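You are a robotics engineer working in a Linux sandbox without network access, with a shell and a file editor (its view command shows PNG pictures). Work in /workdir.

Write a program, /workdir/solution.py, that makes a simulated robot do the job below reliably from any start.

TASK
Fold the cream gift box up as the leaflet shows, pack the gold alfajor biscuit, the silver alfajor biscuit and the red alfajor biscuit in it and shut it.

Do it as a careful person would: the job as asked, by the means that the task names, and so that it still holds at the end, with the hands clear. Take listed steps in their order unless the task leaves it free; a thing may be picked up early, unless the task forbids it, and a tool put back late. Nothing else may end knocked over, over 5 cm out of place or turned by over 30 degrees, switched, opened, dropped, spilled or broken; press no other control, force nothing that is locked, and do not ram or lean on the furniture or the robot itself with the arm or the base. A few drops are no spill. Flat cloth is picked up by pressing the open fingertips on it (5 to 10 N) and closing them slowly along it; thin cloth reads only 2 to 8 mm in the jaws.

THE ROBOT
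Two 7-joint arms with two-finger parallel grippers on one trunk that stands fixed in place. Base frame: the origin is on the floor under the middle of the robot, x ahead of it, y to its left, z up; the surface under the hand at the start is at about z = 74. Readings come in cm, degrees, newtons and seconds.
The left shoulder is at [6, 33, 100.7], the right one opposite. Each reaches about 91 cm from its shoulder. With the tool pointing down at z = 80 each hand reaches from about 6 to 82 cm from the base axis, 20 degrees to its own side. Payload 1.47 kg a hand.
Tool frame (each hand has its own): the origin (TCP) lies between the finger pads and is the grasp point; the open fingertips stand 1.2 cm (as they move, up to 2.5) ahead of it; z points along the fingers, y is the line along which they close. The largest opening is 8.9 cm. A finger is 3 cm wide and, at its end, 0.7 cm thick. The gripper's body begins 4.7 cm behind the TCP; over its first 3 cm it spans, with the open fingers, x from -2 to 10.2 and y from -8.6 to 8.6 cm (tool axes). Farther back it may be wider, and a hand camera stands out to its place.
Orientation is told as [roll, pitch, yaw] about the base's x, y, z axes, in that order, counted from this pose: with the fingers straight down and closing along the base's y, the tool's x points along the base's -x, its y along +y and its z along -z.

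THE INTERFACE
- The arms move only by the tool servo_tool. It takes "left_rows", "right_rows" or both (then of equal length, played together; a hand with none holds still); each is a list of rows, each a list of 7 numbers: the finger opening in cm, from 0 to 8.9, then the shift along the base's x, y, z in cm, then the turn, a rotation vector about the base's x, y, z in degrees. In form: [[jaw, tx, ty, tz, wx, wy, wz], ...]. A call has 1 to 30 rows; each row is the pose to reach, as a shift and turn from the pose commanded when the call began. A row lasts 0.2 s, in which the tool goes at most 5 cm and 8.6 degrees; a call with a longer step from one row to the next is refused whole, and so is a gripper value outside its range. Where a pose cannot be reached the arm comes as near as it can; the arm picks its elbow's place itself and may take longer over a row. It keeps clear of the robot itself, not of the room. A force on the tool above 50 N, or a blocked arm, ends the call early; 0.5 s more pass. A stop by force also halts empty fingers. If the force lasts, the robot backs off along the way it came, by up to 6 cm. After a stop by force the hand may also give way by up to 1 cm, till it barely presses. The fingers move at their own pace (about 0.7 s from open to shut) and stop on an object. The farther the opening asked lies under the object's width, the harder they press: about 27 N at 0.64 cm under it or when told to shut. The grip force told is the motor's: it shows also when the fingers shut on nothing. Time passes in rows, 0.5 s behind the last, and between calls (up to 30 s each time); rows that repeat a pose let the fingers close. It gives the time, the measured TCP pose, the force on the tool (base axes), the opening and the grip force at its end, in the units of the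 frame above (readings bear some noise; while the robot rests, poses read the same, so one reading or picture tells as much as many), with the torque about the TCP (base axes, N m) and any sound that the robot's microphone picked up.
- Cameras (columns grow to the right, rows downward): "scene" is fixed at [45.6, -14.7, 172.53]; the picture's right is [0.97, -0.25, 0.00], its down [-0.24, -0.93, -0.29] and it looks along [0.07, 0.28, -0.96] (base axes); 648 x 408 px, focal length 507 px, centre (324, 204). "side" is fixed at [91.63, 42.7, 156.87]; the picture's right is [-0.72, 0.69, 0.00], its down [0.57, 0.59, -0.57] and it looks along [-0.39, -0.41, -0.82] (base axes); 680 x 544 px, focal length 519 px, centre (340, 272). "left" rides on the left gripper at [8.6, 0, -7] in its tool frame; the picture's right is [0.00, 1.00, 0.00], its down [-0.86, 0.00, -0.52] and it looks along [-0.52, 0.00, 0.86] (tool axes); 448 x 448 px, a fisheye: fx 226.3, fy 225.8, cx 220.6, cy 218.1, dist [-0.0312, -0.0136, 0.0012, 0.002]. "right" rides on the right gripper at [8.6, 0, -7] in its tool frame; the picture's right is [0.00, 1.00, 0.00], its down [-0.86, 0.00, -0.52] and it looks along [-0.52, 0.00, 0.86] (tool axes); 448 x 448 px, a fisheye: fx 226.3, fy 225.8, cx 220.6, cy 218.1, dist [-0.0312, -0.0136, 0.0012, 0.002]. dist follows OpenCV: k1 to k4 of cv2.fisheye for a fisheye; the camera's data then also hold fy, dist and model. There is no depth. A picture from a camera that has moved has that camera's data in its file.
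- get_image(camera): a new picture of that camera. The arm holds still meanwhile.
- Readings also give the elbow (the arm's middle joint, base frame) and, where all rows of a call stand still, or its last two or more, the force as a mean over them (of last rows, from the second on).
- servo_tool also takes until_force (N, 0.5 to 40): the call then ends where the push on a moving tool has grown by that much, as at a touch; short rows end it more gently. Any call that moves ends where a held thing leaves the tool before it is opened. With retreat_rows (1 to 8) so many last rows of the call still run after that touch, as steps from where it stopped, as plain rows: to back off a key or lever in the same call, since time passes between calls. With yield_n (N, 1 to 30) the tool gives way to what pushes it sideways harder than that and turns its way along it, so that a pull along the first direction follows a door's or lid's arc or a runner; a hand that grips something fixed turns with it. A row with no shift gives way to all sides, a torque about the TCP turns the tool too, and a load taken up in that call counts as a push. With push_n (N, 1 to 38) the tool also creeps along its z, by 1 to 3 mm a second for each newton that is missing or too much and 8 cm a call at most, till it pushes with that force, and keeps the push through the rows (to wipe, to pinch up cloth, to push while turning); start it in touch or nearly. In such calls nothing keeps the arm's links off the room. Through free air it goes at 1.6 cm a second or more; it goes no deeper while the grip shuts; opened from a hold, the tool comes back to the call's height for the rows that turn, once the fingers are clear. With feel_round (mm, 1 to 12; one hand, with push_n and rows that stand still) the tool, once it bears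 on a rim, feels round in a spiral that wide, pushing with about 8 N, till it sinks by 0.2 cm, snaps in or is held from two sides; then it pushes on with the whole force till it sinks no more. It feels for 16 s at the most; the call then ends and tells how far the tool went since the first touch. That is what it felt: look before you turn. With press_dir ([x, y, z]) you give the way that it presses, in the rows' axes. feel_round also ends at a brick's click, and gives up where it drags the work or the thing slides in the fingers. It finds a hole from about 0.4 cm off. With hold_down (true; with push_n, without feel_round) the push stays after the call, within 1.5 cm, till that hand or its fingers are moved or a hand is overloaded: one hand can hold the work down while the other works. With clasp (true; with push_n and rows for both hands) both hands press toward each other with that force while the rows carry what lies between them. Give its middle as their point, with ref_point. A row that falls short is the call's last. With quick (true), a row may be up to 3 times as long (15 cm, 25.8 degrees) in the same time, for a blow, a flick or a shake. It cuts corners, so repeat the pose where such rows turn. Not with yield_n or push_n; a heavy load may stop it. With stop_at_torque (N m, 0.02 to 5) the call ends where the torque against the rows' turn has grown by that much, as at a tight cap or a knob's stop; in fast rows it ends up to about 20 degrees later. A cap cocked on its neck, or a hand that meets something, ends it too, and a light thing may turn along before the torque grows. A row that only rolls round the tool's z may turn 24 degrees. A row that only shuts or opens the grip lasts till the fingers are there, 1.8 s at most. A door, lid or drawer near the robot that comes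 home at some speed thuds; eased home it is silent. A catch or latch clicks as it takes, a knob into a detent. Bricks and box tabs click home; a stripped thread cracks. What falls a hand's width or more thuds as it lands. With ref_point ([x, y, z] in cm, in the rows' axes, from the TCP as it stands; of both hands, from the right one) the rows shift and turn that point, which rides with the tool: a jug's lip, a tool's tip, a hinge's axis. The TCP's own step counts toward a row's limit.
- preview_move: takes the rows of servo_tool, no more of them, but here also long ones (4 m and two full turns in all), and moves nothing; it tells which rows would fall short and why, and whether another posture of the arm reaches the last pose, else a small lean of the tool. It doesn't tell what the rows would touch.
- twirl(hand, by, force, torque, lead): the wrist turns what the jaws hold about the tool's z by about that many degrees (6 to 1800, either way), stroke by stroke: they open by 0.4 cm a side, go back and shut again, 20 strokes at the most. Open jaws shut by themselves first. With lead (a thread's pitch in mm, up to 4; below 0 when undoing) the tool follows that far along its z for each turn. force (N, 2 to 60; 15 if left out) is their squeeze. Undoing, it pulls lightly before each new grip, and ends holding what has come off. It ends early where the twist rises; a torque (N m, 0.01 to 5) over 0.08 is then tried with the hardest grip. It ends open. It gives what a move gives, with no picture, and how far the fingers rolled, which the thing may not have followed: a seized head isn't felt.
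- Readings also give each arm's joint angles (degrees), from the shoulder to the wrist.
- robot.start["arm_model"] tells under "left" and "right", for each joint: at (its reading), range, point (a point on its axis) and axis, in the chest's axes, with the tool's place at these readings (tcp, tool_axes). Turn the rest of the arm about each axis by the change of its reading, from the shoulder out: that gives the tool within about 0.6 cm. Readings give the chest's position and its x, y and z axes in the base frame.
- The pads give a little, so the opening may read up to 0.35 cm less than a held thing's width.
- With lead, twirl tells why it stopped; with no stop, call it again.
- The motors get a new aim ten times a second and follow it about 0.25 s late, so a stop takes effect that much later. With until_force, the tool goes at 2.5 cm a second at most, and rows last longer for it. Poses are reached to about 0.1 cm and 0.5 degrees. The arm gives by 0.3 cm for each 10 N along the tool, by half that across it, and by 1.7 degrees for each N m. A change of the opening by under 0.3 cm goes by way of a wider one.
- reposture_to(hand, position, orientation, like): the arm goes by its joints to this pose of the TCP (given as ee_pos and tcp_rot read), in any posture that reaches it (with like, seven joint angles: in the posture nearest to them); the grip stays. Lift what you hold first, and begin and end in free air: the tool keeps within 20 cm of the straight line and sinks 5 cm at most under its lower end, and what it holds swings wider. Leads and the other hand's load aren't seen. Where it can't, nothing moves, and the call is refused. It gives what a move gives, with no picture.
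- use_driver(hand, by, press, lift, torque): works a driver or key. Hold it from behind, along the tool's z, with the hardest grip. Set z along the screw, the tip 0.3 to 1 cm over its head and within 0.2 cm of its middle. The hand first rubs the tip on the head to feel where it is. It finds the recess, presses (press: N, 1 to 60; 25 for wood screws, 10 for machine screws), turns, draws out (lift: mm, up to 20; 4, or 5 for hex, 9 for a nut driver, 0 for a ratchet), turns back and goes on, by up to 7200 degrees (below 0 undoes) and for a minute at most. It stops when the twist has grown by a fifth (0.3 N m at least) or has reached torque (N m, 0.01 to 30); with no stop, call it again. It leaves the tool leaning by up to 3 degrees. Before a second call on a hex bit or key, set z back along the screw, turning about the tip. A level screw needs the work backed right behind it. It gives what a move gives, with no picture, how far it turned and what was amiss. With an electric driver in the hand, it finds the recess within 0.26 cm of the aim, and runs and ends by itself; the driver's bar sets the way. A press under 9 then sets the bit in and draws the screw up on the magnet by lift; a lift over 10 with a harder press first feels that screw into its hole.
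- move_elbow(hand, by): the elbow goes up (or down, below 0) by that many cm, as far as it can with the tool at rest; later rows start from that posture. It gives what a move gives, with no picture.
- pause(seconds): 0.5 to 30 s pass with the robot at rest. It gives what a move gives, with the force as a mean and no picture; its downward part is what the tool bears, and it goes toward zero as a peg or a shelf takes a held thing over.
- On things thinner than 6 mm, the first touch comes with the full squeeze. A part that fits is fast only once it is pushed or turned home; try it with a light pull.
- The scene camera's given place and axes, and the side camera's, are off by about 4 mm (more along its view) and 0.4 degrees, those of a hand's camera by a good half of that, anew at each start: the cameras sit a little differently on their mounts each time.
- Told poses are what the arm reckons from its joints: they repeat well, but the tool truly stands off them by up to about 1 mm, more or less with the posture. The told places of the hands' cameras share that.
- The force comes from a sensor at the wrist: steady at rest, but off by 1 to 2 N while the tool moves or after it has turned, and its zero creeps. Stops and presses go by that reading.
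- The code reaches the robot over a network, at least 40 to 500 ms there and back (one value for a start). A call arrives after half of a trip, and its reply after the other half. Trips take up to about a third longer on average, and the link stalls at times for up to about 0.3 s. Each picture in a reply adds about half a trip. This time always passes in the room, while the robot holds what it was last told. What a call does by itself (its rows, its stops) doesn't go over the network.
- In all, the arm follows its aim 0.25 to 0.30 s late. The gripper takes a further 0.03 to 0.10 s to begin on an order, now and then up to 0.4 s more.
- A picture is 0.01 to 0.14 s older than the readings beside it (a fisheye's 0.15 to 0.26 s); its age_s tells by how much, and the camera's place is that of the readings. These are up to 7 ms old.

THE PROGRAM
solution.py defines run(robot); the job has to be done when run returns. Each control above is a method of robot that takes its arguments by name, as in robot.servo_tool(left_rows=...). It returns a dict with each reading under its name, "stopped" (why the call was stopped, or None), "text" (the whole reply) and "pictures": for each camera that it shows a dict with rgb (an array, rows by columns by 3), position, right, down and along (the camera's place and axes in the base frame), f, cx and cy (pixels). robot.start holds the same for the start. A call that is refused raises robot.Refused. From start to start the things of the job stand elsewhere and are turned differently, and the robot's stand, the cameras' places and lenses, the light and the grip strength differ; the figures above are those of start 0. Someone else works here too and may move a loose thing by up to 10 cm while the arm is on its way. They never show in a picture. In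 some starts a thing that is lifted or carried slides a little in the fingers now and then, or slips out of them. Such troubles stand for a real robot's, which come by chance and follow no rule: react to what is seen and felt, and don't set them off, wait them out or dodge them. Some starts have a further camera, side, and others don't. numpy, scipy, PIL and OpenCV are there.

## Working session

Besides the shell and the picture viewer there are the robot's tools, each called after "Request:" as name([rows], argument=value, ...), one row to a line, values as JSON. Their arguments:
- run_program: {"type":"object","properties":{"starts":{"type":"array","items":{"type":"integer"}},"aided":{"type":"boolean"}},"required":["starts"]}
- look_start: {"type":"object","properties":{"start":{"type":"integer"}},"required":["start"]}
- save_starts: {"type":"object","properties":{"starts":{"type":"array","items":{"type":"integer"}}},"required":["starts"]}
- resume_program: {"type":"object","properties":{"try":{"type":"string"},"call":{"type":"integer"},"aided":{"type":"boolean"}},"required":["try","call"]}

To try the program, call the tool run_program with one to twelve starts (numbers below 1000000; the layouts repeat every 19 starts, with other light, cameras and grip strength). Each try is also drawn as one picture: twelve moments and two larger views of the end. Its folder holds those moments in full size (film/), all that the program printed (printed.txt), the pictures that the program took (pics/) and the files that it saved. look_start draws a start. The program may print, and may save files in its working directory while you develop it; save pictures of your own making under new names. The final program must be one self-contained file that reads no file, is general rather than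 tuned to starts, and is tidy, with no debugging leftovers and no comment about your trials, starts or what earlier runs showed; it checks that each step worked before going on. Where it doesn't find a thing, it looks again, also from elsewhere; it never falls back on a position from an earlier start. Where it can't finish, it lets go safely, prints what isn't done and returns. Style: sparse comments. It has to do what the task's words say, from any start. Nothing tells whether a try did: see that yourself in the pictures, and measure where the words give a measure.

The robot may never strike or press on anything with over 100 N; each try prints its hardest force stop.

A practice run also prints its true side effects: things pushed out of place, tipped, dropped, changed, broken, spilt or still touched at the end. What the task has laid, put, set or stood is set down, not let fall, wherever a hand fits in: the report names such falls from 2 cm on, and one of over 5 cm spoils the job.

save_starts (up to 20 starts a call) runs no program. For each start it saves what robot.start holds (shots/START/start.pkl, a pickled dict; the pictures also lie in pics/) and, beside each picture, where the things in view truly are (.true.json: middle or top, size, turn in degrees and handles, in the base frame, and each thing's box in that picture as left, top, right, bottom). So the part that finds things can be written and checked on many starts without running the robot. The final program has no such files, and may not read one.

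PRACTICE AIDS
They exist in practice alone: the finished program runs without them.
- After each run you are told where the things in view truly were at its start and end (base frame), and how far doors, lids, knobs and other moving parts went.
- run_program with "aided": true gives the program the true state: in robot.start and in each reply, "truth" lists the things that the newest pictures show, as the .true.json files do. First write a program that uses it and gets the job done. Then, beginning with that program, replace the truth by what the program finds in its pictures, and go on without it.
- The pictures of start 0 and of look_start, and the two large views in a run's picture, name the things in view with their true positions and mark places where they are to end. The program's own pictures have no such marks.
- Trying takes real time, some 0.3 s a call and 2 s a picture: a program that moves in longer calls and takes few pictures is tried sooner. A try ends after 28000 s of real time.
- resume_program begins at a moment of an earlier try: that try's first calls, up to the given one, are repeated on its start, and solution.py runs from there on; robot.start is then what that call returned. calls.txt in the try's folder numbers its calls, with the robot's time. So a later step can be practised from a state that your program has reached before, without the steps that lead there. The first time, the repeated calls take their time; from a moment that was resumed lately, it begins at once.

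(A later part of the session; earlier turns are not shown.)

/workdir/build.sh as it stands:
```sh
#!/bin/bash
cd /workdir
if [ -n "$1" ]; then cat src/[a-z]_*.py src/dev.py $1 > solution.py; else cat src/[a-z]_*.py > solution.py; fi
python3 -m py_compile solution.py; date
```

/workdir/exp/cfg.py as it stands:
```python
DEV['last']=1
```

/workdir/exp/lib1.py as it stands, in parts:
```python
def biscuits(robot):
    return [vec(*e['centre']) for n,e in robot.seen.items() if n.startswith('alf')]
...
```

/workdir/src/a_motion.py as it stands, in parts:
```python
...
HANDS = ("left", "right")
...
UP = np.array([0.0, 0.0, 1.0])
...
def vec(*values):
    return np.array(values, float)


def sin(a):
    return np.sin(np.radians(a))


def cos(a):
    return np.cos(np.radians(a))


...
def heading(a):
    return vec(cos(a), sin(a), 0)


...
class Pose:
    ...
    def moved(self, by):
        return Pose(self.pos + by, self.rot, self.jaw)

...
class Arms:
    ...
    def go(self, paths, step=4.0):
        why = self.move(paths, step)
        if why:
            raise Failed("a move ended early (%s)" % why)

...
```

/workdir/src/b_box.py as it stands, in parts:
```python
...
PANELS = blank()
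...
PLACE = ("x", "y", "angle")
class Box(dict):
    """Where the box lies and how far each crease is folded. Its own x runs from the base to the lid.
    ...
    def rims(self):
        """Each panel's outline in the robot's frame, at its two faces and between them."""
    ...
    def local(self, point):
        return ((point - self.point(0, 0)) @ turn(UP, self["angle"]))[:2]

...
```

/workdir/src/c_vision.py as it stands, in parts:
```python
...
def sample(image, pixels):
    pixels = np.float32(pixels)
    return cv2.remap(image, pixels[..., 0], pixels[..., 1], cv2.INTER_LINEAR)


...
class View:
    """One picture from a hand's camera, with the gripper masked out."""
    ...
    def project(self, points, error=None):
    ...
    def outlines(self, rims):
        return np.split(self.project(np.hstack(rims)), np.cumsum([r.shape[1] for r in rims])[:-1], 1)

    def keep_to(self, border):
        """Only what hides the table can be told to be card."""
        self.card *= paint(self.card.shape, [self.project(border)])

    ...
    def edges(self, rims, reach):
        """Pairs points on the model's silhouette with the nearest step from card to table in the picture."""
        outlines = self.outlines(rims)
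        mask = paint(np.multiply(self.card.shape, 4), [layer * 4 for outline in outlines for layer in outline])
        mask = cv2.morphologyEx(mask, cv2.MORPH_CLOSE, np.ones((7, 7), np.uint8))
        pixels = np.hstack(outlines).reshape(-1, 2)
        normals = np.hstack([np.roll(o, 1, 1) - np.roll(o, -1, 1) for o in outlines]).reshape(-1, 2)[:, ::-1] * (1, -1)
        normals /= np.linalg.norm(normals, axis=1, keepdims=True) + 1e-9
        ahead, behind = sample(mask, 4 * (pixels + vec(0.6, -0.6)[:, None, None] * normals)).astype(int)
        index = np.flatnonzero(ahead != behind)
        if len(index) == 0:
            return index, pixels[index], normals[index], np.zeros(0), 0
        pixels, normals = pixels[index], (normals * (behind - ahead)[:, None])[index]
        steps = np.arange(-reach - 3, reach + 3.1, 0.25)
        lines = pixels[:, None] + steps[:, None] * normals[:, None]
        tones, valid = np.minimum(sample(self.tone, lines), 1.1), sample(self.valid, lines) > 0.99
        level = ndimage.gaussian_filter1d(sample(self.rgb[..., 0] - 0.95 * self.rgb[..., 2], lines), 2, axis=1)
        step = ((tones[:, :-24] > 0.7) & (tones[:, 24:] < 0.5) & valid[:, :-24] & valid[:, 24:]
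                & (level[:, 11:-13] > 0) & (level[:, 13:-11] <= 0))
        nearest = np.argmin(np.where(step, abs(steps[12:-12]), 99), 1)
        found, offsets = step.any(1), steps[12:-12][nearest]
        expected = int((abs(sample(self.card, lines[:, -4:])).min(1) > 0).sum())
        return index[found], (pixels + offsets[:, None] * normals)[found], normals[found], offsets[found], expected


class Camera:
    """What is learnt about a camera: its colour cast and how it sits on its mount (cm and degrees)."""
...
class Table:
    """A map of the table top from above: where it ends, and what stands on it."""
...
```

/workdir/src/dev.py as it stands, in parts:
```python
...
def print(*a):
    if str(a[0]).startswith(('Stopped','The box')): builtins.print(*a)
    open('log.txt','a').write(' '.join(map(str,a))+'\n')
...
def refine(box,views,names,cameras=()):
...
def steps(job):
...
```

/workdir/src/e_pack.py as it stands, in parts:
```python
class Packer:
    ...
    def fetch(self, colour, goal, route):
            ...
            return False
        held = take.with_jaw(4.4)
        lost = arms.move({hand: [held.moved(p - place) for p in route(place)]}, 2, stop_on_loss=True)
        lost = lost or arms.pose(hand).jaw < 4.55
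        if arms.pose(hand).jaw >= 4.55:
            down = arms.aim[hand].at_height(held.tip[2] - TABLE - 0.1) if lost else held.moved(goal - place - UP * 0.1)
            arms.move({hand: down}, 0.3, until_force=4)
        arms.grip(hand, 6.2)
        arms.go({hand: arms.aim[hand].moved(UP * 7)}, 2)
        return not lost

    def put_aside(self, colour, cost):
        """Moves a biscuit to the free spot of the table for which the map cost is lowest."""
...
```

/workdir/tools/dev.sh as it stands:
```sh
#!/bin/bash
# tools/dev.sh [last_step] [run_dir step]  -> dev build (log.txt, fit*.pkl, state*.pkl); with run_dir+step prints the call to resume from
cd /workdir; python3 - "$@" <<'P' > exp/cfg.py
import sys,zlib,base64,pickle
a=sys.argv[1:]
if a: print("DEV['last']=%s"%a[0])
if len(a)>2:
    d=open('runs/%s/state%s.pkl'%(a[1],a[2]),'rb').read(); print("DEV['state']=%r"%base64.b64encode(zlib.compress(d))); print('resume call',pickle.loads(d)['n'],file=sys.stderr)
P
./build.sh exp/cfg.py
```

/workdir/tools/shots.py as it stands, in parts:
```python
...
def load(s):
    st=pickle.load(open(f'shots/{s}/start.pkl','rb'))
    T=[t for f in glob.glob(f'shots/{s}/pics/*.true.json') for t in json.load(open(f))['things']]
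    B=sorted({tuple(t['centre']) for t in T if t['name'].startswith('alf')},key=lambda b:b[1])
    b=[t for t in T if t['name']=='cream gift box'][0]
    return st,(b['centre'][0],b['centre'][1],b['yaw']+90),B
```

Request:
run_program(starts=[0,6,3], aided=true)

```text
start 0: the program ran to its end; ended at 102 s after 50 calls; force stops 0; side effects: none; picture: runs/029_start0/film.png
truly, at the start (base frame, cm): cream gift box middle [57.4, 5.3, 74.1], turned -94.0 degrees; alfajor biscuit middle [76.2, 24.5, 74.9], turned 19.0 degrees; cream gift box inside top [57.5, 5.3, 74.3], turned -94.0 degrees; alfajor biscuit middle [53.8, -16.1, 74.9], turned -102.0 degrees; alfajor biscuit middle [45.9, 28.4, 74.9], turned 66.0 degrees; cream gift box right front ear middle [48.4, -6.3, 74.1], turned to -0.0 degrees (shut 90.0, open 0.0); cream gift box left front ear middle [50.3, 18.2, 74.1], turned to -0.0 degrees (shut 90.0, open 0.0); cream gift box right side middle [56.4, -7.0, 74.1], turned to 0.0 degrees (shut 90.0, open 0.0); cream gift box left side middle [58.3, 17.6, 74.1], turned to 0.0 degrees (shut 90.0, open 0.0); cream gift box wall top middle [47.1, 6.1, 74.1], turned to -0.0 degrees (shut 90.0, open 0.0); cream gift box inner wall middle [44.7, 6.3, 74.1], turned to -0.0 degrees (shut 90.0, open 0.0); cream gift box front wall middle [49.6, 5.9, 74.1], turned to -0.0 degrees (shut 90.0, open 0.0); cream gift box right back ear middle [64.1, -7.5, 74.1], turned to 0.0 degrees (shut 90.0, open 0.0); cream gift box left back ear middle [66.1, 17.0, 74.1], turned to 0.0 degrees (shut 90.0, open 0.0); cream gift box back wall middle [65.2, 4.7, 74.1], turned to -0.0 degrees (shut 90.0, open 0.0); cream gift box right lid wing middle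 [71.8, -7.1, 74.1], turned to 0.0 degrees (shut 90.0, open 0.0)
truly, at the end (base frame, cm): cream gift box middle [51.1, 2.0, 74.2], turned -91.0 degrees; alfajor biscuit middle [76.2, 24.5, 74.9], turned 19.0 degrees; cream gift box inside top [51.2, 2.0, 74.3], turned -91.0 degrees; alfajor biscuit middle [50.4, -30.0, 74.9], turned -103.0 degrees; alfajor biscuit middle [45.9, 28.4, 74.9], turned 66.0 degrees; cream gift box left side middle [51.2, 14.3, 74.2], turned to 0.0 degrees (shut 90.0, open 0.0); cream gift box right side middle [50.9, -10.3, 74.2], turned to -0.0 degrees (shut 90.0, open 0.0); cream gift box right back ear middle [58.7, -10.4, 74.2], turned to 0.4 degrees (shut 90.0, open 0.0); cream gift box left back ear middle [59.0, 14.2, 74.2], turned to 0.4 degrees (shut 90.0, open 0.0); cream gift box left front ear middle [43.2, 14.4, 74.2], turned to 0.1 degrees (shut 90.0, open 0.0); cream gift box right front ear middle [42.9, -10.2, 74.2], turned to 0.2 degrees (shut 90.0, open 0.0); cream gift box back wall middle [58.9, 1.9, 74.2], turned to -0.0 degrees (shut 90.0, open 0.0); cream gift box right lid wing middle [66.3, -9.4, 74.2], turned to 0.0 degrees (shut 90.0, open 0.0); cream gift box left lid wing middle [66.6, 13.1, 74.2], turned to 0.0 degrees (shut 90.0, open 0.0); cream gift box front wall middle [43.2, 2.1, 74.2], turned to 0.1 degrees (shut 90.0, open 0.0); cream gift box wall top middle [40.8, 2.1, 74.2], turned to -0.0 degrees (shut 90.0, open 0.0)
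truly, parts that move: cream gift box right front ear turns from 90 (shut) to 0 (open) degrees: -0 at the start, -0 to 0.2 on the way, 0.2 at the end; cream gift box left front ear turns from 90 (shut) to 0 (open) degrees: -0 at the start, -0 to 0.1 on the way, 0.1 at the end; cream gift box right side turns from 90 (shut) to 0 (open) degrees: 0 at the start, -0.1 to 0 on the way, -0 at the end; cream gift box left side turns from 90 (shut) to 0 (open) degrees: 0 at the start, 0 to 0 on the way, 0 at the end; cream gift box wall top turns from 90 (shut) to 0 (open) degrees: -0 at the start, -0 to -0 on the way, -0 at the end; cream gift box inner wall turns from 90 (shut) to 0 (open) degrees: -0 at the start, -0 to -0 on the way, -0 at the end; cream gift box front wall turns from 90 (shut) to 0 (open) degrees: -0 at the start, -0 to 0.1 on the way, 0.1 at the end; cream gift box right back ear turns from 90 (shut) to 0 (open) degrees: 0 at the start, 0 to 0.4 on the way, 0.4 at the end
The box is folded, packed and shut.

start 6: the program ran to its end; ended at 251 s after 163 calls; force stops 0; side effects: none; picture: runs/029_start6/film.png
truly, at the start (base frame, cm): cream gift box middle [66.1, 0.1, 74.1], turned 74.0 degrees; alfajor biscuit middle [51.9, 24.4, 74.9], turned 62.0 degrees; cream gift box inside top [65.9, 0.1, 74.3], turned 74.0 degrees; alfajor biscuit middle [55.8, -24.9, 74.9], turned -160.0 degrees; alfajor biscuit middle [62.3, 28.8, 74.9], turned -158.0 degrees; cream gift box right lid wing middle [54.5, 15.2, 74.1], turned to 0.0 degrees (shut 90.0, open 0.0); cream gift box right back ear middle [62.1, 14.0, 74.1], turned to 0.0 degrees (shut 90.0, open 0.0); cream gift box left lid wing middle [48.2, -6.4, 74.1],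 turned to 0.0 degrees (shut 90.0, open 0.0); cream gift box lid flap middle [45.0, 6.3, 74.1], turned to -0.0 degrees (shut 90.0, open 0.0); cream gift box lid middle [51.6, 4.3, 74.1], turned to -0.0 degrees (shut 90.0, open 0.0); cream gift box left back ear middle [55.2, -9.5, 74.1], turned to 0.0 degrees (shut 90.0, open 0.0); cream gift box back wall middle [58.6, 2.3, 74.1], turned to -0.0 degrees (shut 90.0, open 0.0); cream gift box left side middle [62.6, -11.7, 74.1], turned to 0.0 degrees (shut 90.0, open 0.0); cream gift box right side middle [69.6, 11.9, 74.1], turned to 0.0 degrees (shut 90.0, open 0.0); cream gift box left front ear middle [70.3, -14.0, 74.1], turned to -0.0 degrees (shut 90.0, open 0.0); cream gift box right front ear middle [77.3, 9.6, 74.1], turned to -0.0 degrees (shut 90.0, open 0.0)
truly, at the end (base frame, cm): cream gift box middle [50.3, 0.8, 74.2], turned -89.0 degrees; alfajor biscuit middle [51.1, 32.0, 74.9], turned 61.0 degrees; cream gift box inside top [50.5, 0.8, 74.3], turned -89.0 degrees; alfajor biscuit middle [50.7, -30.1, 74.9], turned -150.0 degrees; alfajor biscuit middle [62.3, 28.8, 74.9], turned -158.0 degrees; cream gift box right side middle [50.6, -11.5, 74.1], turned to -0.0 degrees (shut 90.0, open 0.0); cream gift box left side middle [50.1, 13.1, 74.2], turned to -0.0 degrees (shut 90.0, open 0.0); cream gift box left back ear middle [57.8, 13.2, 74.2], turned to 0.2 degrees (shut 90.0, open 0.0); cream gift box right back ear middle [58.4, -11.3, 74.2], turned to 0.3 degrees (shut 90.0, open 0.0); cream gift box right front ear middle [42.6, -11.7, 74.2], turned to 0.2 degrees (shut 90.0, open 0.0); cream gift box left front ear middle [42.0, 12.9, 74.2], turned to 0.3 degrees (shut 90.0, open 0.0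); cream gift box left lid wing middle [65.5, 12.4, 74.2], turned to 0.1 degrees (shut 90.0, open 0.0); cream gift box back wall middle [58.2, 1.0, 74.2], turned to 0.0 degrees (shut 90.0, open 0.0); cream gift box right lid wing middle [65.9, -10.1, 74.2], turned to 0.3 degrees (shut 90.0, open 0.0); cream gift box front wall middle [42.5, 0.6, 74.2], turned to 0.0 degrees (shut 90.0, open 0.0); cream gift box wall top middle [40.0, 0.6, 74.2], turned to -0.1 degrees (shut 90.0, open 0.0)
truly, parts that move: cream gift box right lid wing turns from 90 (shut) to 0 (open) degrees: 0 at the start, -0.1 to 0.3 on the way, 0.3 at the end; cream gift box right back ear turns from 90 (shut) to 0 (open) degrees: 0 at the start, 0 to 0.3 on the way, 0.3 at the end; cream gift box left lid wing turns from 90 (shut) to 0 (open) degrees: 0 at the start, 0 to 0.1 on the way, 0.1 at the end; cream gift box lid flap turns from 90 (shut) to 0 (open) degrees: -0 at the start, -0 to 0.3 on the way, 0.3 at the end; cream gift box lid turns from 90 (shut) to 0 (open) degrees: -0 at the start, -0 to -0 on the way, -0 at the end; cream gift box left back ear turns from 90 (shut) to 0 (open) degrees: 0 at the start, 0 to 0.2 on the way, 0.2 at the end; cream gift box back wall turns from 90 (shut) to 0 (open) degrees: -0 at the start, -0.1 to -0 on the way, 0 at the end; cream gift box left side turns from 90 (shut) to 0 (open) degrees: 0 at the start, -0.1 to 0.2 on the way, -0 at the end
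The box is folded, packed and shut.

start 3: the program ran to its end; ended at 138 s after 89 calls; force stops 0; side effects: none; picture: runs/029_start3/film.png
truly, at the start (base frame, cm): cream gift box middle [58.7, -11.5, 74.1], turned -25.0 degrees; alfajor biscuit middle [71.8, 19.0, 74.9], turned 20.0 degrees; cream gift box inside top [58.8, -11.3, 74.3], turned -25.0 degrees; alfajor biscuit middle [63.0, -42.1, 74.9], turned 15.0 degrees; alfajor biscuit middle [63.6, 28.1, 74.9], turned 89.0 degrees; cream gift box inner wall middle [53.4, -23.0, 74.1], turned to -0.0 degrees (shut 90.0, open 0.0); cream gift box wall top middle [54.4, -20.8, 74.1], turned to -0.0 degrees (shut 90.0, open 0.0); cream gift box front wall middle [55.5, -18.6, 74.1], turned to -0.0 degrees (shut 90.0, open 0.0); cream gift box right front ear middle [66.5, -23.9, 74.1], turned to -0.0 degrees (shut 90.0, open 0.0); cream gift box left front ear middle [44.2, -13.6, 74.1], turned to -0.0 degrees (shut 90.0, open 0.0); cream gift box right side middle [69.9, -16.6, 74.1], turned to 0.0 degrees (shut 90.0, open 0.0); cream gift box left side middle [47.5, -6.3, 74.1], turned to 0.0 degrees (shut 90.0, open 0.0); cream gift box left back ear middle [50.8, 0.7, 74.1], turned to 0.0 degrees (shut 90.0, open 0.0); cream gift box left lid wing middle [54.9, 7.2, 74.1], turned to 0.0 degrees (shut 90.0, open 0.0); cream gift box back wall middle [62.0, -4.3, 74.1], turned to -0.0 degrees (shut 90.0, open 0.0); cream gift box right back ear middle [73.1, -9.5, 74.1], turned to 0.0 degrees (shut 90.0, open 0.0)
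truly, at the end (base frame, cm): cream gift box middle [50.8, 0.7, 74.2], turned -89.0 degrees; alfajor biscuit middle [67.7, 39.0, 74.9], turned 20.0 degrees; cream gift box inside top [51.0, 0.7, 74.3], turned -89.0 degrees; alfajor biscuit middle [63.0, -42.1, 74.9], turned 15.0 degrees; alfajor biscuit middle [63.6, 28.1, 74.9], turned 89.0 degrees; cream gift box right side middle [51.1, -11.6, 74.2], turned to -0.0 degrees (shut 90.0, open 0.0); cream gift box left side middle [50.5, 13.0, 74.2], turned to -0.0 degrees (shut 90.0, open 0.0); cream gift box left back ear middle [58.3, 13.2, 74.2], turned to 0.2 degrees (shut 90.0, open 0.0); cream gift box right back ear middle [58.8, -11.4, 74.2], turned to 0.2 degrees (shut 90.0, open 0.0); cream gift box right front ear middle [43.0, -11.8, 74.2], turned to 0.1 degrees (shut 90.0, open 0.0); cream gift box left front ear middle [42.5, 12.8, 74.2], turned to 0.3 degrees (shut 90.0, open 0.0); cream gift box left lid wing middle [65.9, 12.3, 74.2], turned to 0.0 degrees (shut 90.0, open 0.0); cream gift box back wall middle [58.6, 0.9, 74.2], turned to 0.0 degrees (shut 90.0, open 0.0); cream gift box right lid wing middle [66.4, -10.2, 74.2], turned to 0.2 degrees (shut 90.0, open 0.0); cream gift box front wall middle [43.0, 0.5, 74.2], turned to 0.0 degrees (shut 90.0, open 0.0); cream gift box wall top middle [40.5, 0.5, 74.2], turned to -0.0 degrees (shut 90.0, open 0.0)
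truly, parts that move: cream gift box inner wall turns from 90 (shut) to 0 (open) degrees: -0 at the start, -0 to -0 on the way, -0 at the end; cream gift box wall top turns from 90 (shut) to 0 (open) degrees: -0 at the start, -0 to -0 on the way, -0 at the end; cream gift box front wall turns from 90 (shut) to 0 (open) degrees: -0 at the start, -0 to -0 on the way, 0 at the end; cream gift box right front ear turns from 90 (shut) to 0 (open) degrees: -0 at the start, -0 to 0.2 on the way, 0.1 at the end; cream gift box left front ear turns from 90 (shut) to 0 (open) degrees: -0 at the start, -0 to 0.3 on the way, 0.3 at the end; cream gift box right side turns from 90 (shut) to 0 (open) degrees: 0 at the start, 0 to 0.1 on the way, -0 at the end; cream gift box left side turns from 90 (shut) to 0 (open) degrees: 0 at the start, -0.1 to 0.1 on the way, -0 at the end; cream gift box left back ear turns from 90 (shut) to 0 (open) degrees: 0 at the start, 0 to 0.2 on the way, 0.2 at the end
The box is folded, packed and shut.
```

```bash
cd /workdir; for s in 0 3 6; do echo start $s; grep -E '^(==|##|  b|   !)' runs/029_start$s/log.txt | cut -c1-220; done; head -5 runs/029_start0/calls.txt; tail -3 runs/029_start0/calls.txt
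```

```text
start 0
## 1 step 0 finding the things
== 12 fit q0.89 err(0.03 0.03 -0.4) x=57.4 y=5.3 angle=-4.4
  b gold [76.35 24.53] [0.15 0.03]
  b silver [ 53.78 -16.14] [-0.02 -0.04]
  b red [45.95 28.43] [0.05 0.03]
## 12 step 1 laying the blank square
== 16 fit q0.88 err(0.16 -0.03 -0.5) x=57.6 y=5.3 angle=-4.5
  b gold [76.41 24.47] [ 0.21 -0.03]
  b silver [ 53.97 -16.03] [0.17 0.07]
  b red [45.78 28.47] [-0.12  0.07]
  b silver [ 53.93 -16.13] [ 0.13 -0.03]
   ! ["stopped in row 5 (right hand): the force on the tool changed by as much as was asked; the commanded pose now lies on the row's line, as far along as the tool got"]
== 30 fit q0.88 err(0.16 -0.04 -0.5) x=57.6 y=5.3 angle=-4.5
== 42 fit q0.89 err(0.16 -0.11 0.4) x=51.3 y=1.9 angle=-0.6
  b gold [76.07 24.3 ] [-0.13 -0.2 ]
  b silver [ 50.48 -29.85] [0.08 0.15]
  b red [45.87 28.3 ] [-0.03 -0.1 ]
== 50 fit q0.93 err(0.06 0.07 0.4) x=51.2 y=2.1 angle=-0.6 [-0.17  0.06  0.25 -0.15  0.11  0.06] [-0.15 -0.03  0.26 -0.12 -0.06 -0.12]
start 3
## 1 step 0 finding the things
== 12 fit q0.83 err(0.29 0.14 0.5) x=59.0 y=-11.4 angle=65.5
  b gold [72.28 18.84] [ 0.48 -0.16]
  b silver [ 63.33 -42.05] [0.33 0.05]
  b red [64.05 28.05] [ 0.45 -0.05]
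## 12 step 1 laying the blank square
== 16 fit q0.72 err(0.43 0.26 0.7) x=59.1 y=-11.2 angle=65.7
  b gold None
  b silver None
  b red None
  b gold [71.7 19. ] [-0.1  0. ]
== 30 fit q0.73 err(0.44 0.25 0.6) x=59.1 y=-11.3 angle=65.6
== 46 fit q0.89 err(0.60 0.09 0.4) x=52.0 y=-1.0 angle=10.4
  b gold None
  b silver None
  b red [63.82 28.19] [0.22 0.09]
  b gold None
  b gold [67.97 38.53] [0.37 0.03]
  b gold [67.48 38.52] [-0.12  0.02]
   ! ["stopped in row 5 (left hand): the force on the tool changed by as much as was asked; the commanded pose now lies on the row's line, as far along as the tool got"]
== 67 fit q0.89 err(0.61 0.08 0.5) x=52.0 y=-1.0 angle=10.5
== 81 fit q0.92 err(0.55 0.07 0.3) x=51.3 y=0.8 angle=1.3
  b gold None
  b silver None
  b red [63.83 28.14] [0.23 0.04]
== 89 fit q0.94 err(0.22 0.01 0.3) x=51.0 y=0.7 angle=1.3 [-0.06  0.04  0.45 -0.01  0.03  0.23] [ 0.09 -0.11  0.21  0.16 -0.01 -0.2 ]
start 6
## 1 step 0 finding the things
== 12 fit q0.74 err(-0.00 0.27 -0.6) x=66.1 y=0.4 angle=163.4
  b gold [52.23 24.7 ] [0.33 0.3 ]
  b silver [ 55.44 -24.7 ] [-0.36  0.2 ]
  b red [62.69 29.14] [0.39 0.34]
## 12 step 1 laying the blank square
== 16 fit q0.70 err(0.09 0.26 -0.4) x=66.2 y=0.4 angle=163.6
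  b gold [52.2  24.65] [0.3  0.25]
  b silver [ 55.61 -24.82] [-0.19  0.08]
  b red [62.57 29.05] [0.27 0.25]
  b gold [51.89 24.58] [-0.01  0.18]
   ! ["stopped in row 5 (left hand): the force on the tool changed by as much as was asked; the commanded pose now lies on the row's line, as far along as the tool got"]
  b silver [ 55.49 -24.75] [-0.31  0.15]
  b silver None
  b silver [ 48.93 -18.84] [-0.27  0.06]
  b silver [ 48.93 -18.8 ] [-0.27  0.1 ]
   ! ["stopped in row 5 (right hand): the force on the tool changed by as much as was asked; the commanded pose now lies on the row's line, as far along as the tool got"]
== 55 fit q0.69 err(0.07 0.25 -0.4) x=66.2 y=0.4 angle=163.6
== 72 fit q0.74 err(0.36 0.32 0.8) x=57.2 y=-3.3 angle=113.8
  b gold None
  b silver None
  b red [61.92 28.94] [-0.38  0.14]
  b gold None
  b gold [51.98 32.41] [0.38 0.41]
  b gold [51.54 32.23] [-0.06  0.23]
   ! ["stopped in row 5 (left hand): the force on the tool changed by as much as was asked; the commanded pose now lies on the row's line, as far along as the tool got"]
  b silver [ 55.67 -30.44] [-0.23  0.16]
  b silver [ 55.68 -30.38] [-0.22  0.22]
   ! ["stopped in row 5 (right hand): the force on the tool changed by as much as was asked; the commanded pose now lies on the row's line, as far along as the tool got"]
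== 106 fit q0.72 err(0.38 0.31 0.8) x=57.2 y=-3.3 angle=113.8
== 124 fit q0.77 err(0.19 0.41 -0.4) x=53.0 y=-2.5 angle=66.6
  b gold None
  b silver [ 50.58 -30.02] [-0.12  0.08]
  b red [61.93 28.89] [-0.37  0.09]
== 139 fit q0.88 err(0.28 0.24 0.1) x=50.6 y=0.7 angle=10.1
  b gold None
  b silver [ 50.58 -30.02] [-0.12  0.08]
  b red [61.94 28.98] [-0.36  0.18]
== 155 fit q0.88 err(0.32 0.25 0.3) x=50.6 y=1.0 angle=1.3
  b gold None
  b silver [ 50.58 -30.02] [-0.12  0.08]
  b red [61.94 28.93] [-0.36  0.13]
== 163 fit q0.93 err(0.26 -0.00 0.5) x=50.6 y=0.8 angle=1.5 [ 0.12  0.02  0.16  0.15 -0.2   0.15] [ 0.08 -0.36  0.09 -0.08 -0.05 -0.11]
1 1.4 s pause
2 5.9 s reposture_to
3 10.4 s reposture_to
4 11.9 s pause
5 14.7 s servo_tool
48 99.9 s pause
49 100.5 s get_image
50 101.2 s get_image
```

```bash
cd /workdir && cat > tools/fits.py <<'E'
import sys,pickle,glob,importlib.util,numpy as np
src=''.join(open(f).read() for f in sorted(glob.glob('/workdir/src/[a-z]_*.py')))
exec(src)
np.set_printoptions(precision=2,suppress=True,linewidth=200)
def loadfit(f):
    g,b,names,q,seen,vs,border=pickle.load(open(f,'rb'))
    cams=[Camera(),Camera()]; views=[]
    for i,(lens,gains,err) in enumerate(vs):
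        c=cams[i%2]; c.gains=gains; c.error=np.array(err)
        v=View(lens,0,c); v.keep_to(border); views.append(v)
    return Box(g),Box(b),names,q,seen,views,cams
def truebox(seen,b):
    t=Box(b)
    if '' in seen:
        e=seen['']; a=e['yaw']+90; p=vec(*e['centre'])+heading(a)*5.65*(cos(e['tilt'])-1)
        t.update(x=p[0],y=p[1],angle=a)
    return t
def overlay(v,box,k=2,col=(0,255,0)):
    im=cv2.resize(np.array(v.lens['rgb']),None,fx=k,fy=k,interpolation=cv2.INTER_CUBIC)
    for o in v.outlines(box.rims()):
        cv2.polylines(im,[np.int32(((o[1]+.5)*k-.5)*16)],True,col,1,cv2.LINE_AA,4)
    return im
E
cat > tools/t2.py <<'E'
exec(open('/workdir/tools/fits.py').read())
import PIL.Image as I
pts=[]
for f,x in (('029_start0/fit050',51.05),('029_start3/fit089',50.8),('029_start6/fit163',50.35)):
    g,b,names,q,seen,views,cams=loadfit('runs/%s.pkl'%f)
    P=np.hstack(b.rims()).reshape(-1,3)
    for v in views:
        idx,s,n,o,_=v.edges(b.rims(),6)
        p=P[idx]; J=np.stack([(v.project(p+d*.01)-v.project(p))/.01 for d in np.eye(3)[:2]],-1)
        d=np.linalg.solve(J,(s-v.project(p))[...,None])[...,0]
        pts+=[b.local(pp+vec(*dd,0)) for pp,dd in zip(p,d)]
k=30; im=np.full((32*k,42*k,3),255,np.uint8)
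T=lambda p:np.int32((np.array(p)*(1,-1)+(16.5,16))*k)
for n,p in PANELS.items(): cv2.polylines(im,[T(p[3])],True,(0,160,0),1)
for p in pts: cv2.circle(im,tuple(map(int,T(p))),1,(255,0,0),-1)
I.fromarray(im).save('v/m.png')
pts=np.array(pts); pts[:,1]=abs(pts[:,1])
def seg(n,ax,c,lo,hi):
    m=(abs(pts[:,ax]-c)<.7)&(pts[:,1-ax]>lo)&(pts[:,1-ax]<hi); print(n,c,'%.2f'%np.median(pts[m,ax]),m.sum())
seg('inner',0,-14.8,0,3);seg('tab',0,-14.8,4.2,7);seg('inner2',0,-14.8,8,9.3);seg('flap',0,23.7,0,7);seg('side',1,14.5,-5,5);seg('fear',1,14.3,-8.5,-6);seg('bear',1,14.3,6,8);seg('wing',1,13.25,15,18);seg('fear end',0,-10.9,10.8,12.8);seg('bear end',0,10.35,11.8,12.8);seg('iw side',1,9.7,-14.4,-11.5)
E
python3 tools/t2.py
```

```text
inner -14.8 nan 0
tab -14.8 nan 0
inner2 -14.8 nan 0
flap 23.7 23.70 561
side 14.5 14.50 1042
fear 14.3 14.30 119
bear 14.3 14.33 210
wing 13.25 13.25 278
fear end -10.9 -11.07 48
bear end 10.35 10.35 159
iw side 9.7 9.88 20
numpy/_core/fromnumeric.py:3860: RuntimeWarning: Mean of empty slice.
  return _methods._mean(a, axis=axis, dtype=dtype,
numpy/_core/_methods.py:144: RuntimeWarning: invalid value encountered in scalar divide
  ret = ret.dtype.type(ret / rcount)
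```

View /workdir/v/m.png

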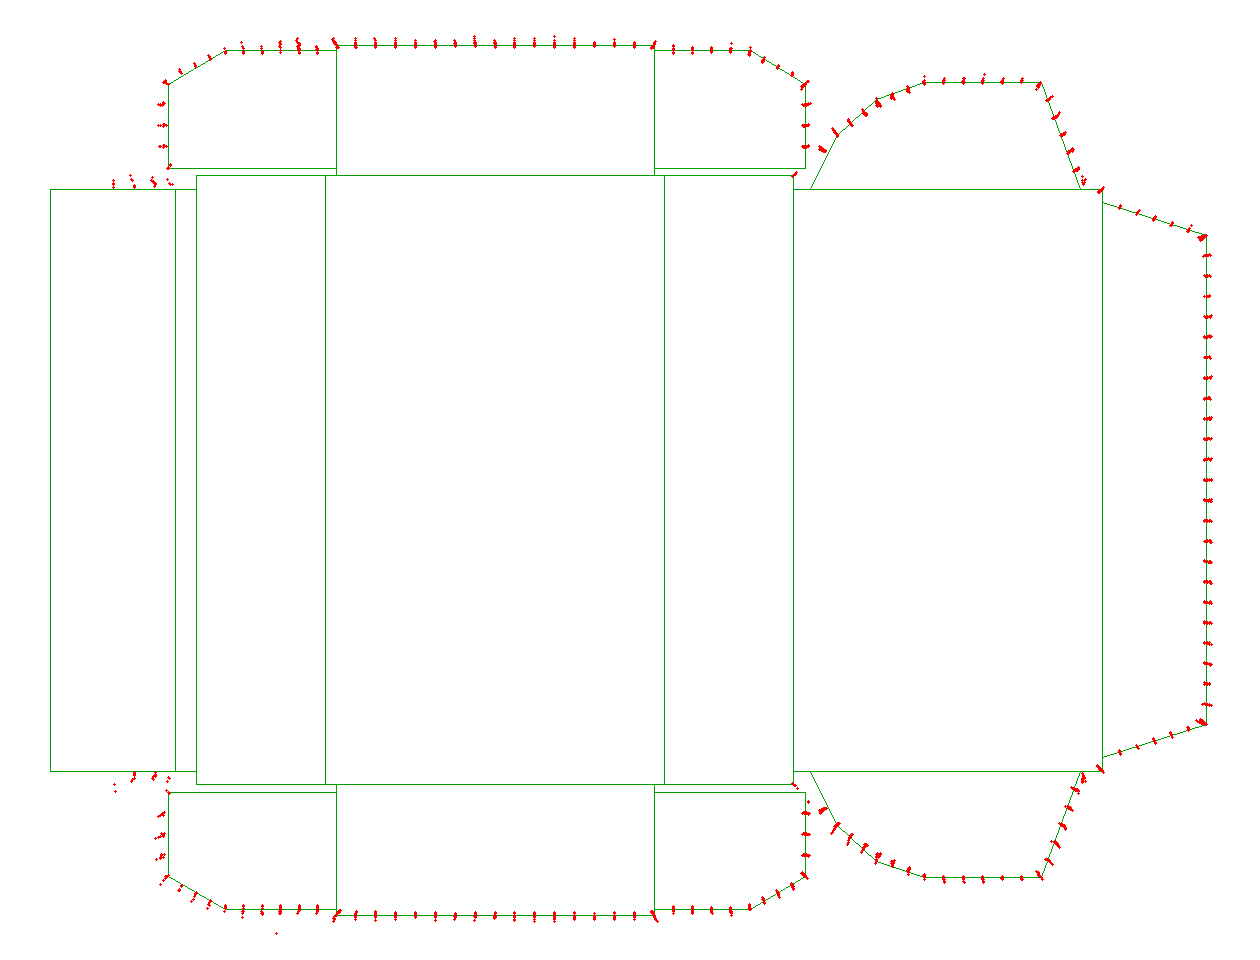

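```bash
cd /workdir && cat > tools/t2.py <<'E'
exec(open('/workdir/tools/fits.py').read())
_e=View.edges
for bias in (0,.5,.8,1.1):
  def e(s,r,reach):
    i,p,n,o,x=_e(s,r,reach); return i,p-bias*n,n,o-bias,x
  View.edges=e
  for f,t in (('029_start0/fit050',(51.05,2.0,-.7)),('029_start3/fit089',(50.8,.7,1.3)),('029_start6/fit163',(50.35,.8,1.35))):
    g,b,names,q,seen,views,cams=loadfit('runs/%s.pkl'%f)
    for c in cams: c.error=np.zeros(6)
    b,q=refine(g,views,PLACE,cams)
    print(bias,vec(*[b[n] for n in PLACE])-t,'%.2f'%q,*[c.error for c in cams])
v=views[0]; idx,s,n,o,_=v.edges(b.rims(),4)
L=(s-o[:,None]*n)[:,None]+np.arange(-5,6)[:,None]*n[:,None]
print(np.median(sample(v.rgb,L),0).T)
E
python3 tools/t2.py
```

```text
0 [0.11 0.07 0.07] 0.93 [-0.17  0.06  0.25 -0.15  0.11  0.06] [-0.15 -0.03  0.26 -0.12 -0.06 -0.12]
0 [0.22 0.01 0.03] 0.94 [-0.06  0.04  0.45 -0.01  0.03  0.23] [ 0.09 -0.11  0.21  0.16 -0.01 -0.2 ]
0 [ 0.21 -0.    0.1 ] 0.93 [ 0.12  0.02  0.16  0.15 -0.2   0.15] [ 0.08 -0.36  0.09 -0.08 -0.05 -0.11]
0.5 [0.1  0.08 0.06] 0.93 [-0.16  0.07  0.05 -0.07  0.09  0.07] [-0.15 -0.01  0.05 -0.04 -0.01 -0.13]
0.5 [0.21 0.01 0.02] 0.94 [-0.06  0.07  0.27  0.03 -0.01  0.24] [ 0.08 -0.08  0.    0.22  0.02 -0.22]
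0.5 [ 0.2  -0.01  0.14] 0.92 [ 0.11  0.06 -0.05  0.19 -0.27  0.18] [ 0.09 -0.34 -0.11 -0.02  0.   -0.11]
0.8 [0.1  0.08 0.04] 0.92 [-0.16  0.09 -0.07 -0.03  0.08  0.07] [-0.16  0.01 -0.05 -0.03 -0.   -0.16]
0.8 [0.2  0.01 0.01] 0.94 [-0.06  0.08  0.16  0.07 -0.04  0.25] [ 0.07 -0.06 -0.1   0.26  0.04 -0.22]
0.8 [ 0.2  -0.01  0.14] 0.92 [ 0.11  0.08 -0.16  0.23 -0.29  0.18] [ 0.08 -0.32 -0.21  0.01  0.01 -0.11]
1.1 [0.1  0.08 0.04] 0.92 [-0.16  0.1  -0.16 -0.01  0.05  0.06] [-0.16  0.02 -0.16  0.01  0.02 -0.17]
1.1 [0.19 0.01 0.01] 0.93 [-0.07  0.09  0.07  0.11 -0.08  0.25] [ 0.07 -0.04 -0.2   0.27  0.05 -0.23]
1.1 [ 0.2  -0.01  0.13] 0.92 [ 0.12  0.1  -0.26  0.25 -0.3   0.18] [ 0.09 -0.3  -0.31  0.02  0.04 -0.1 ]
[[157.68 156.9  154.12 150.03 140.69 123.3  101.45  82.7   73.42  70.96  71.05]
 [145.42 144.61 142.56 138.98 132.3  120.15 104.68  93.05  88.79  88.84  90.2 ]
 [116.47 116.06 115.34 114.12 111.97 107.81 102.16  99.36 100.27 102.92 105.38]]
```

```bash
cd /workdir && cat tools/t1.py tools/shots.py; python3 - <<'E'
import re
s=open('/workdir/src/c_vision.py').read()
s=s.replace("found, offsets = step.any(1), steps[12:-12][nearest]","found, offsets = step.any(1), steps[12:-12][nearest] - 0.7  # the card's colour bleeds outward")
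open('/workdir/src/c_vision.py','w').write(s)
E
```

```text
import sys,time; sys.path[:0]=['.','tools']
from solution import *; from shots import load
np.set_printoptions(precision=2,suppress=True,linewidth=200)
ims=[]
for s in range(19):
    st,T,B=load(s); t0=time.time()
    V=[View(st['pictures'][h],8.9,Camera()) for h in HANDS]
    tb=Table(V); [v.keep_to(tb.border) for v in V]
    b=tb.find_blank(); b=search(b,V,PLACE); b,q=refine(b,V,PLACE)
    pts=grid((30,-55),(100,55),1/3,1.4); t=''; F=[]
    for c in COLOURS:
        sc=np.max([biscuit_score(v,c,pts,1/3) for v in V],0)*(tb.at(tb.inset,pts)>1); p=pts.reshape(-1,3)[sc.argmax()]; F.append(p)
        sc2=sc*(np.linalg.norm(pts-p,axis=-1)>4)
        t+=' %s %.2f/%.2f e%.1f'%(c[0],sc.max(),sc2.max(),min(np.hypot(*(p[:2]-x[:2])) for x in B))
    tb.mark_obstacles(b,F)
    print(s,'edge',tb.edge,vec(b['x']-T[0],b['y']-T[1],wrap(b['angle']-T[2])),'q%.2f'%q,t,'%.0fs'%(time.time()-t0))
    im=np.dstack([tb.blue*200,tb.top*80+(tb.distance_to(b)==0)*150,(tb.room==0)*200]).astype(np.uint8); ims.append(im[::-1,::-1])
ims.append(0*im)
cv2.imwrite('v/m.png',cv2.resize(np.vstack([np.hstack(ims[i:i+5]) for i in range(0,20,5)]),None,fx=.75,fy=.75,interpolation=cv2.INTER_AREA))
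import pickle,json,glob,numpy as np
def load(s):
    st=pickle.load(open(f'shots/{s}/start.pkl','rb'))
    T=[t for f in glob.glob(f'shots/{s}/pics/*.true.json') for t in json.load(open(f))['things']]
    B=sorted({tuple(t['centre']) for t in T if t['name'].startswith('alf')},key=lambda b:b[1])
    b=[t for t in T if t['name']=='cream gift box'][0]
    return st,(b['centre'][0],b['centre'][1],b['yaw']+90),B
```

```bash
cd /workdir && cat > tools/t2.py <<'E'
exec(open('/workdir/tools/fits.py').read())
sys.path[:0]=['tools']; from shots import load
A=[];y=[];pts=[]
for s in range(19):
    st,T,B=load(s)
    V=[View(st['pictures'][h],8.9,Camera()) for h in HANDS]
    tb=Table(V); [v.keep_to(tb.border) for v in V]
    t=Box(x=T[0],y=T[1],angle=T[2]); b,q=refine(t,V,PLACE); a=T[2]
    A+=[[1,0,cos(a),-sin(a)],[0,1,sin(a),cos(a)]]; y+=[b['x']-T[0],b['y']-T[1]]
    P=np.hstack(b.rims()).reshape(-1,3)
    for v in V:
        idx,s,n,o,_=v.edges(b.rims(),6)
        if not len(idx): continue
        p=P[idx]; J=np.stack([(v.project(p+d*.01)-v.project(p))/.01 for d in np.eye(3)[:2]],-1)
        d=np.linalg.solve(J,(s-v.project(p))[...,None])[...,0]
        pts+=[b.local(pp+vec(*dd,0)) for pp,dd in zip(p,d)]
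x,r,*_=np.linalg.lstsq(np.array(A),np.array(y)); print(x,np.sqrt(r/34))
pts=np.array(pts); pts[:,1]=abs(pts[:,1])
def seg(n,ax,c,lo,hi):
    m=(abs(pts[:,ax]-c)<.7)&(pts[:,1-ax]>lo)&(pts[:,1-ax]<hi); print(n,c,'%.2f'%np.median(pts[m,ax]),m.sum())
seg('inner',0,-14.8,0,3);seg('tab',0,-14.8,4.2,7);seg('inner2',0,-14.8,8,9.3);seg('flap',0,23.7,0,7);seg('side',1,14.5,-5,5);seg('fear',1,14.3,-8.5,-6);seg('bear',1,14.3,6,8);seg('wing',1,13.25,15,18);seg('fear end',0,-10.9,10.8,12.8);seg('bear end',0,10.35,11.8,12.8);seg('iw side',1,9.7,-14.4,-11.5)
E
python3 tools/t2.py
```

```text
[-0.03 -0.16  0.   -0.01] [0.17]
inner -14.8 -14.81 605
tab -14.8 -15.04 524
inner2 -14.8 -14.72 300
flap 23.7 23.71 1018
side 14.5 14.46 2113
fear 14.3 14.31 513
bear 14.3 14.26 428
wing 13.25 13.21 523
fear end -10.9 -10.91 387
bear end 10.35 10.31 172
iw side 9.7 9.71 489
```

```bash
cd /workdir && python3 - <<'E'
s=open('/workdir/src/e_pack.py').read()
s=s.replace("""        arms.go({hand: arms.aim[hand].moved(UP * 7)}, 2)
        return not lost
""","""        arms.go({hand: arms.aim[hand].moved(UP * 7)}, 2)
        eyes.biscuits[colour] = place + (arms.aim[hand].pos - held.pos) * (1, 1, 0)
        return not lost
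""")
open('/workdir/src/e_pack.py','w').write(s)
E
tools/dev.sh
```

```text
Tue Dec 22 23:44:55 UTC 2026
```

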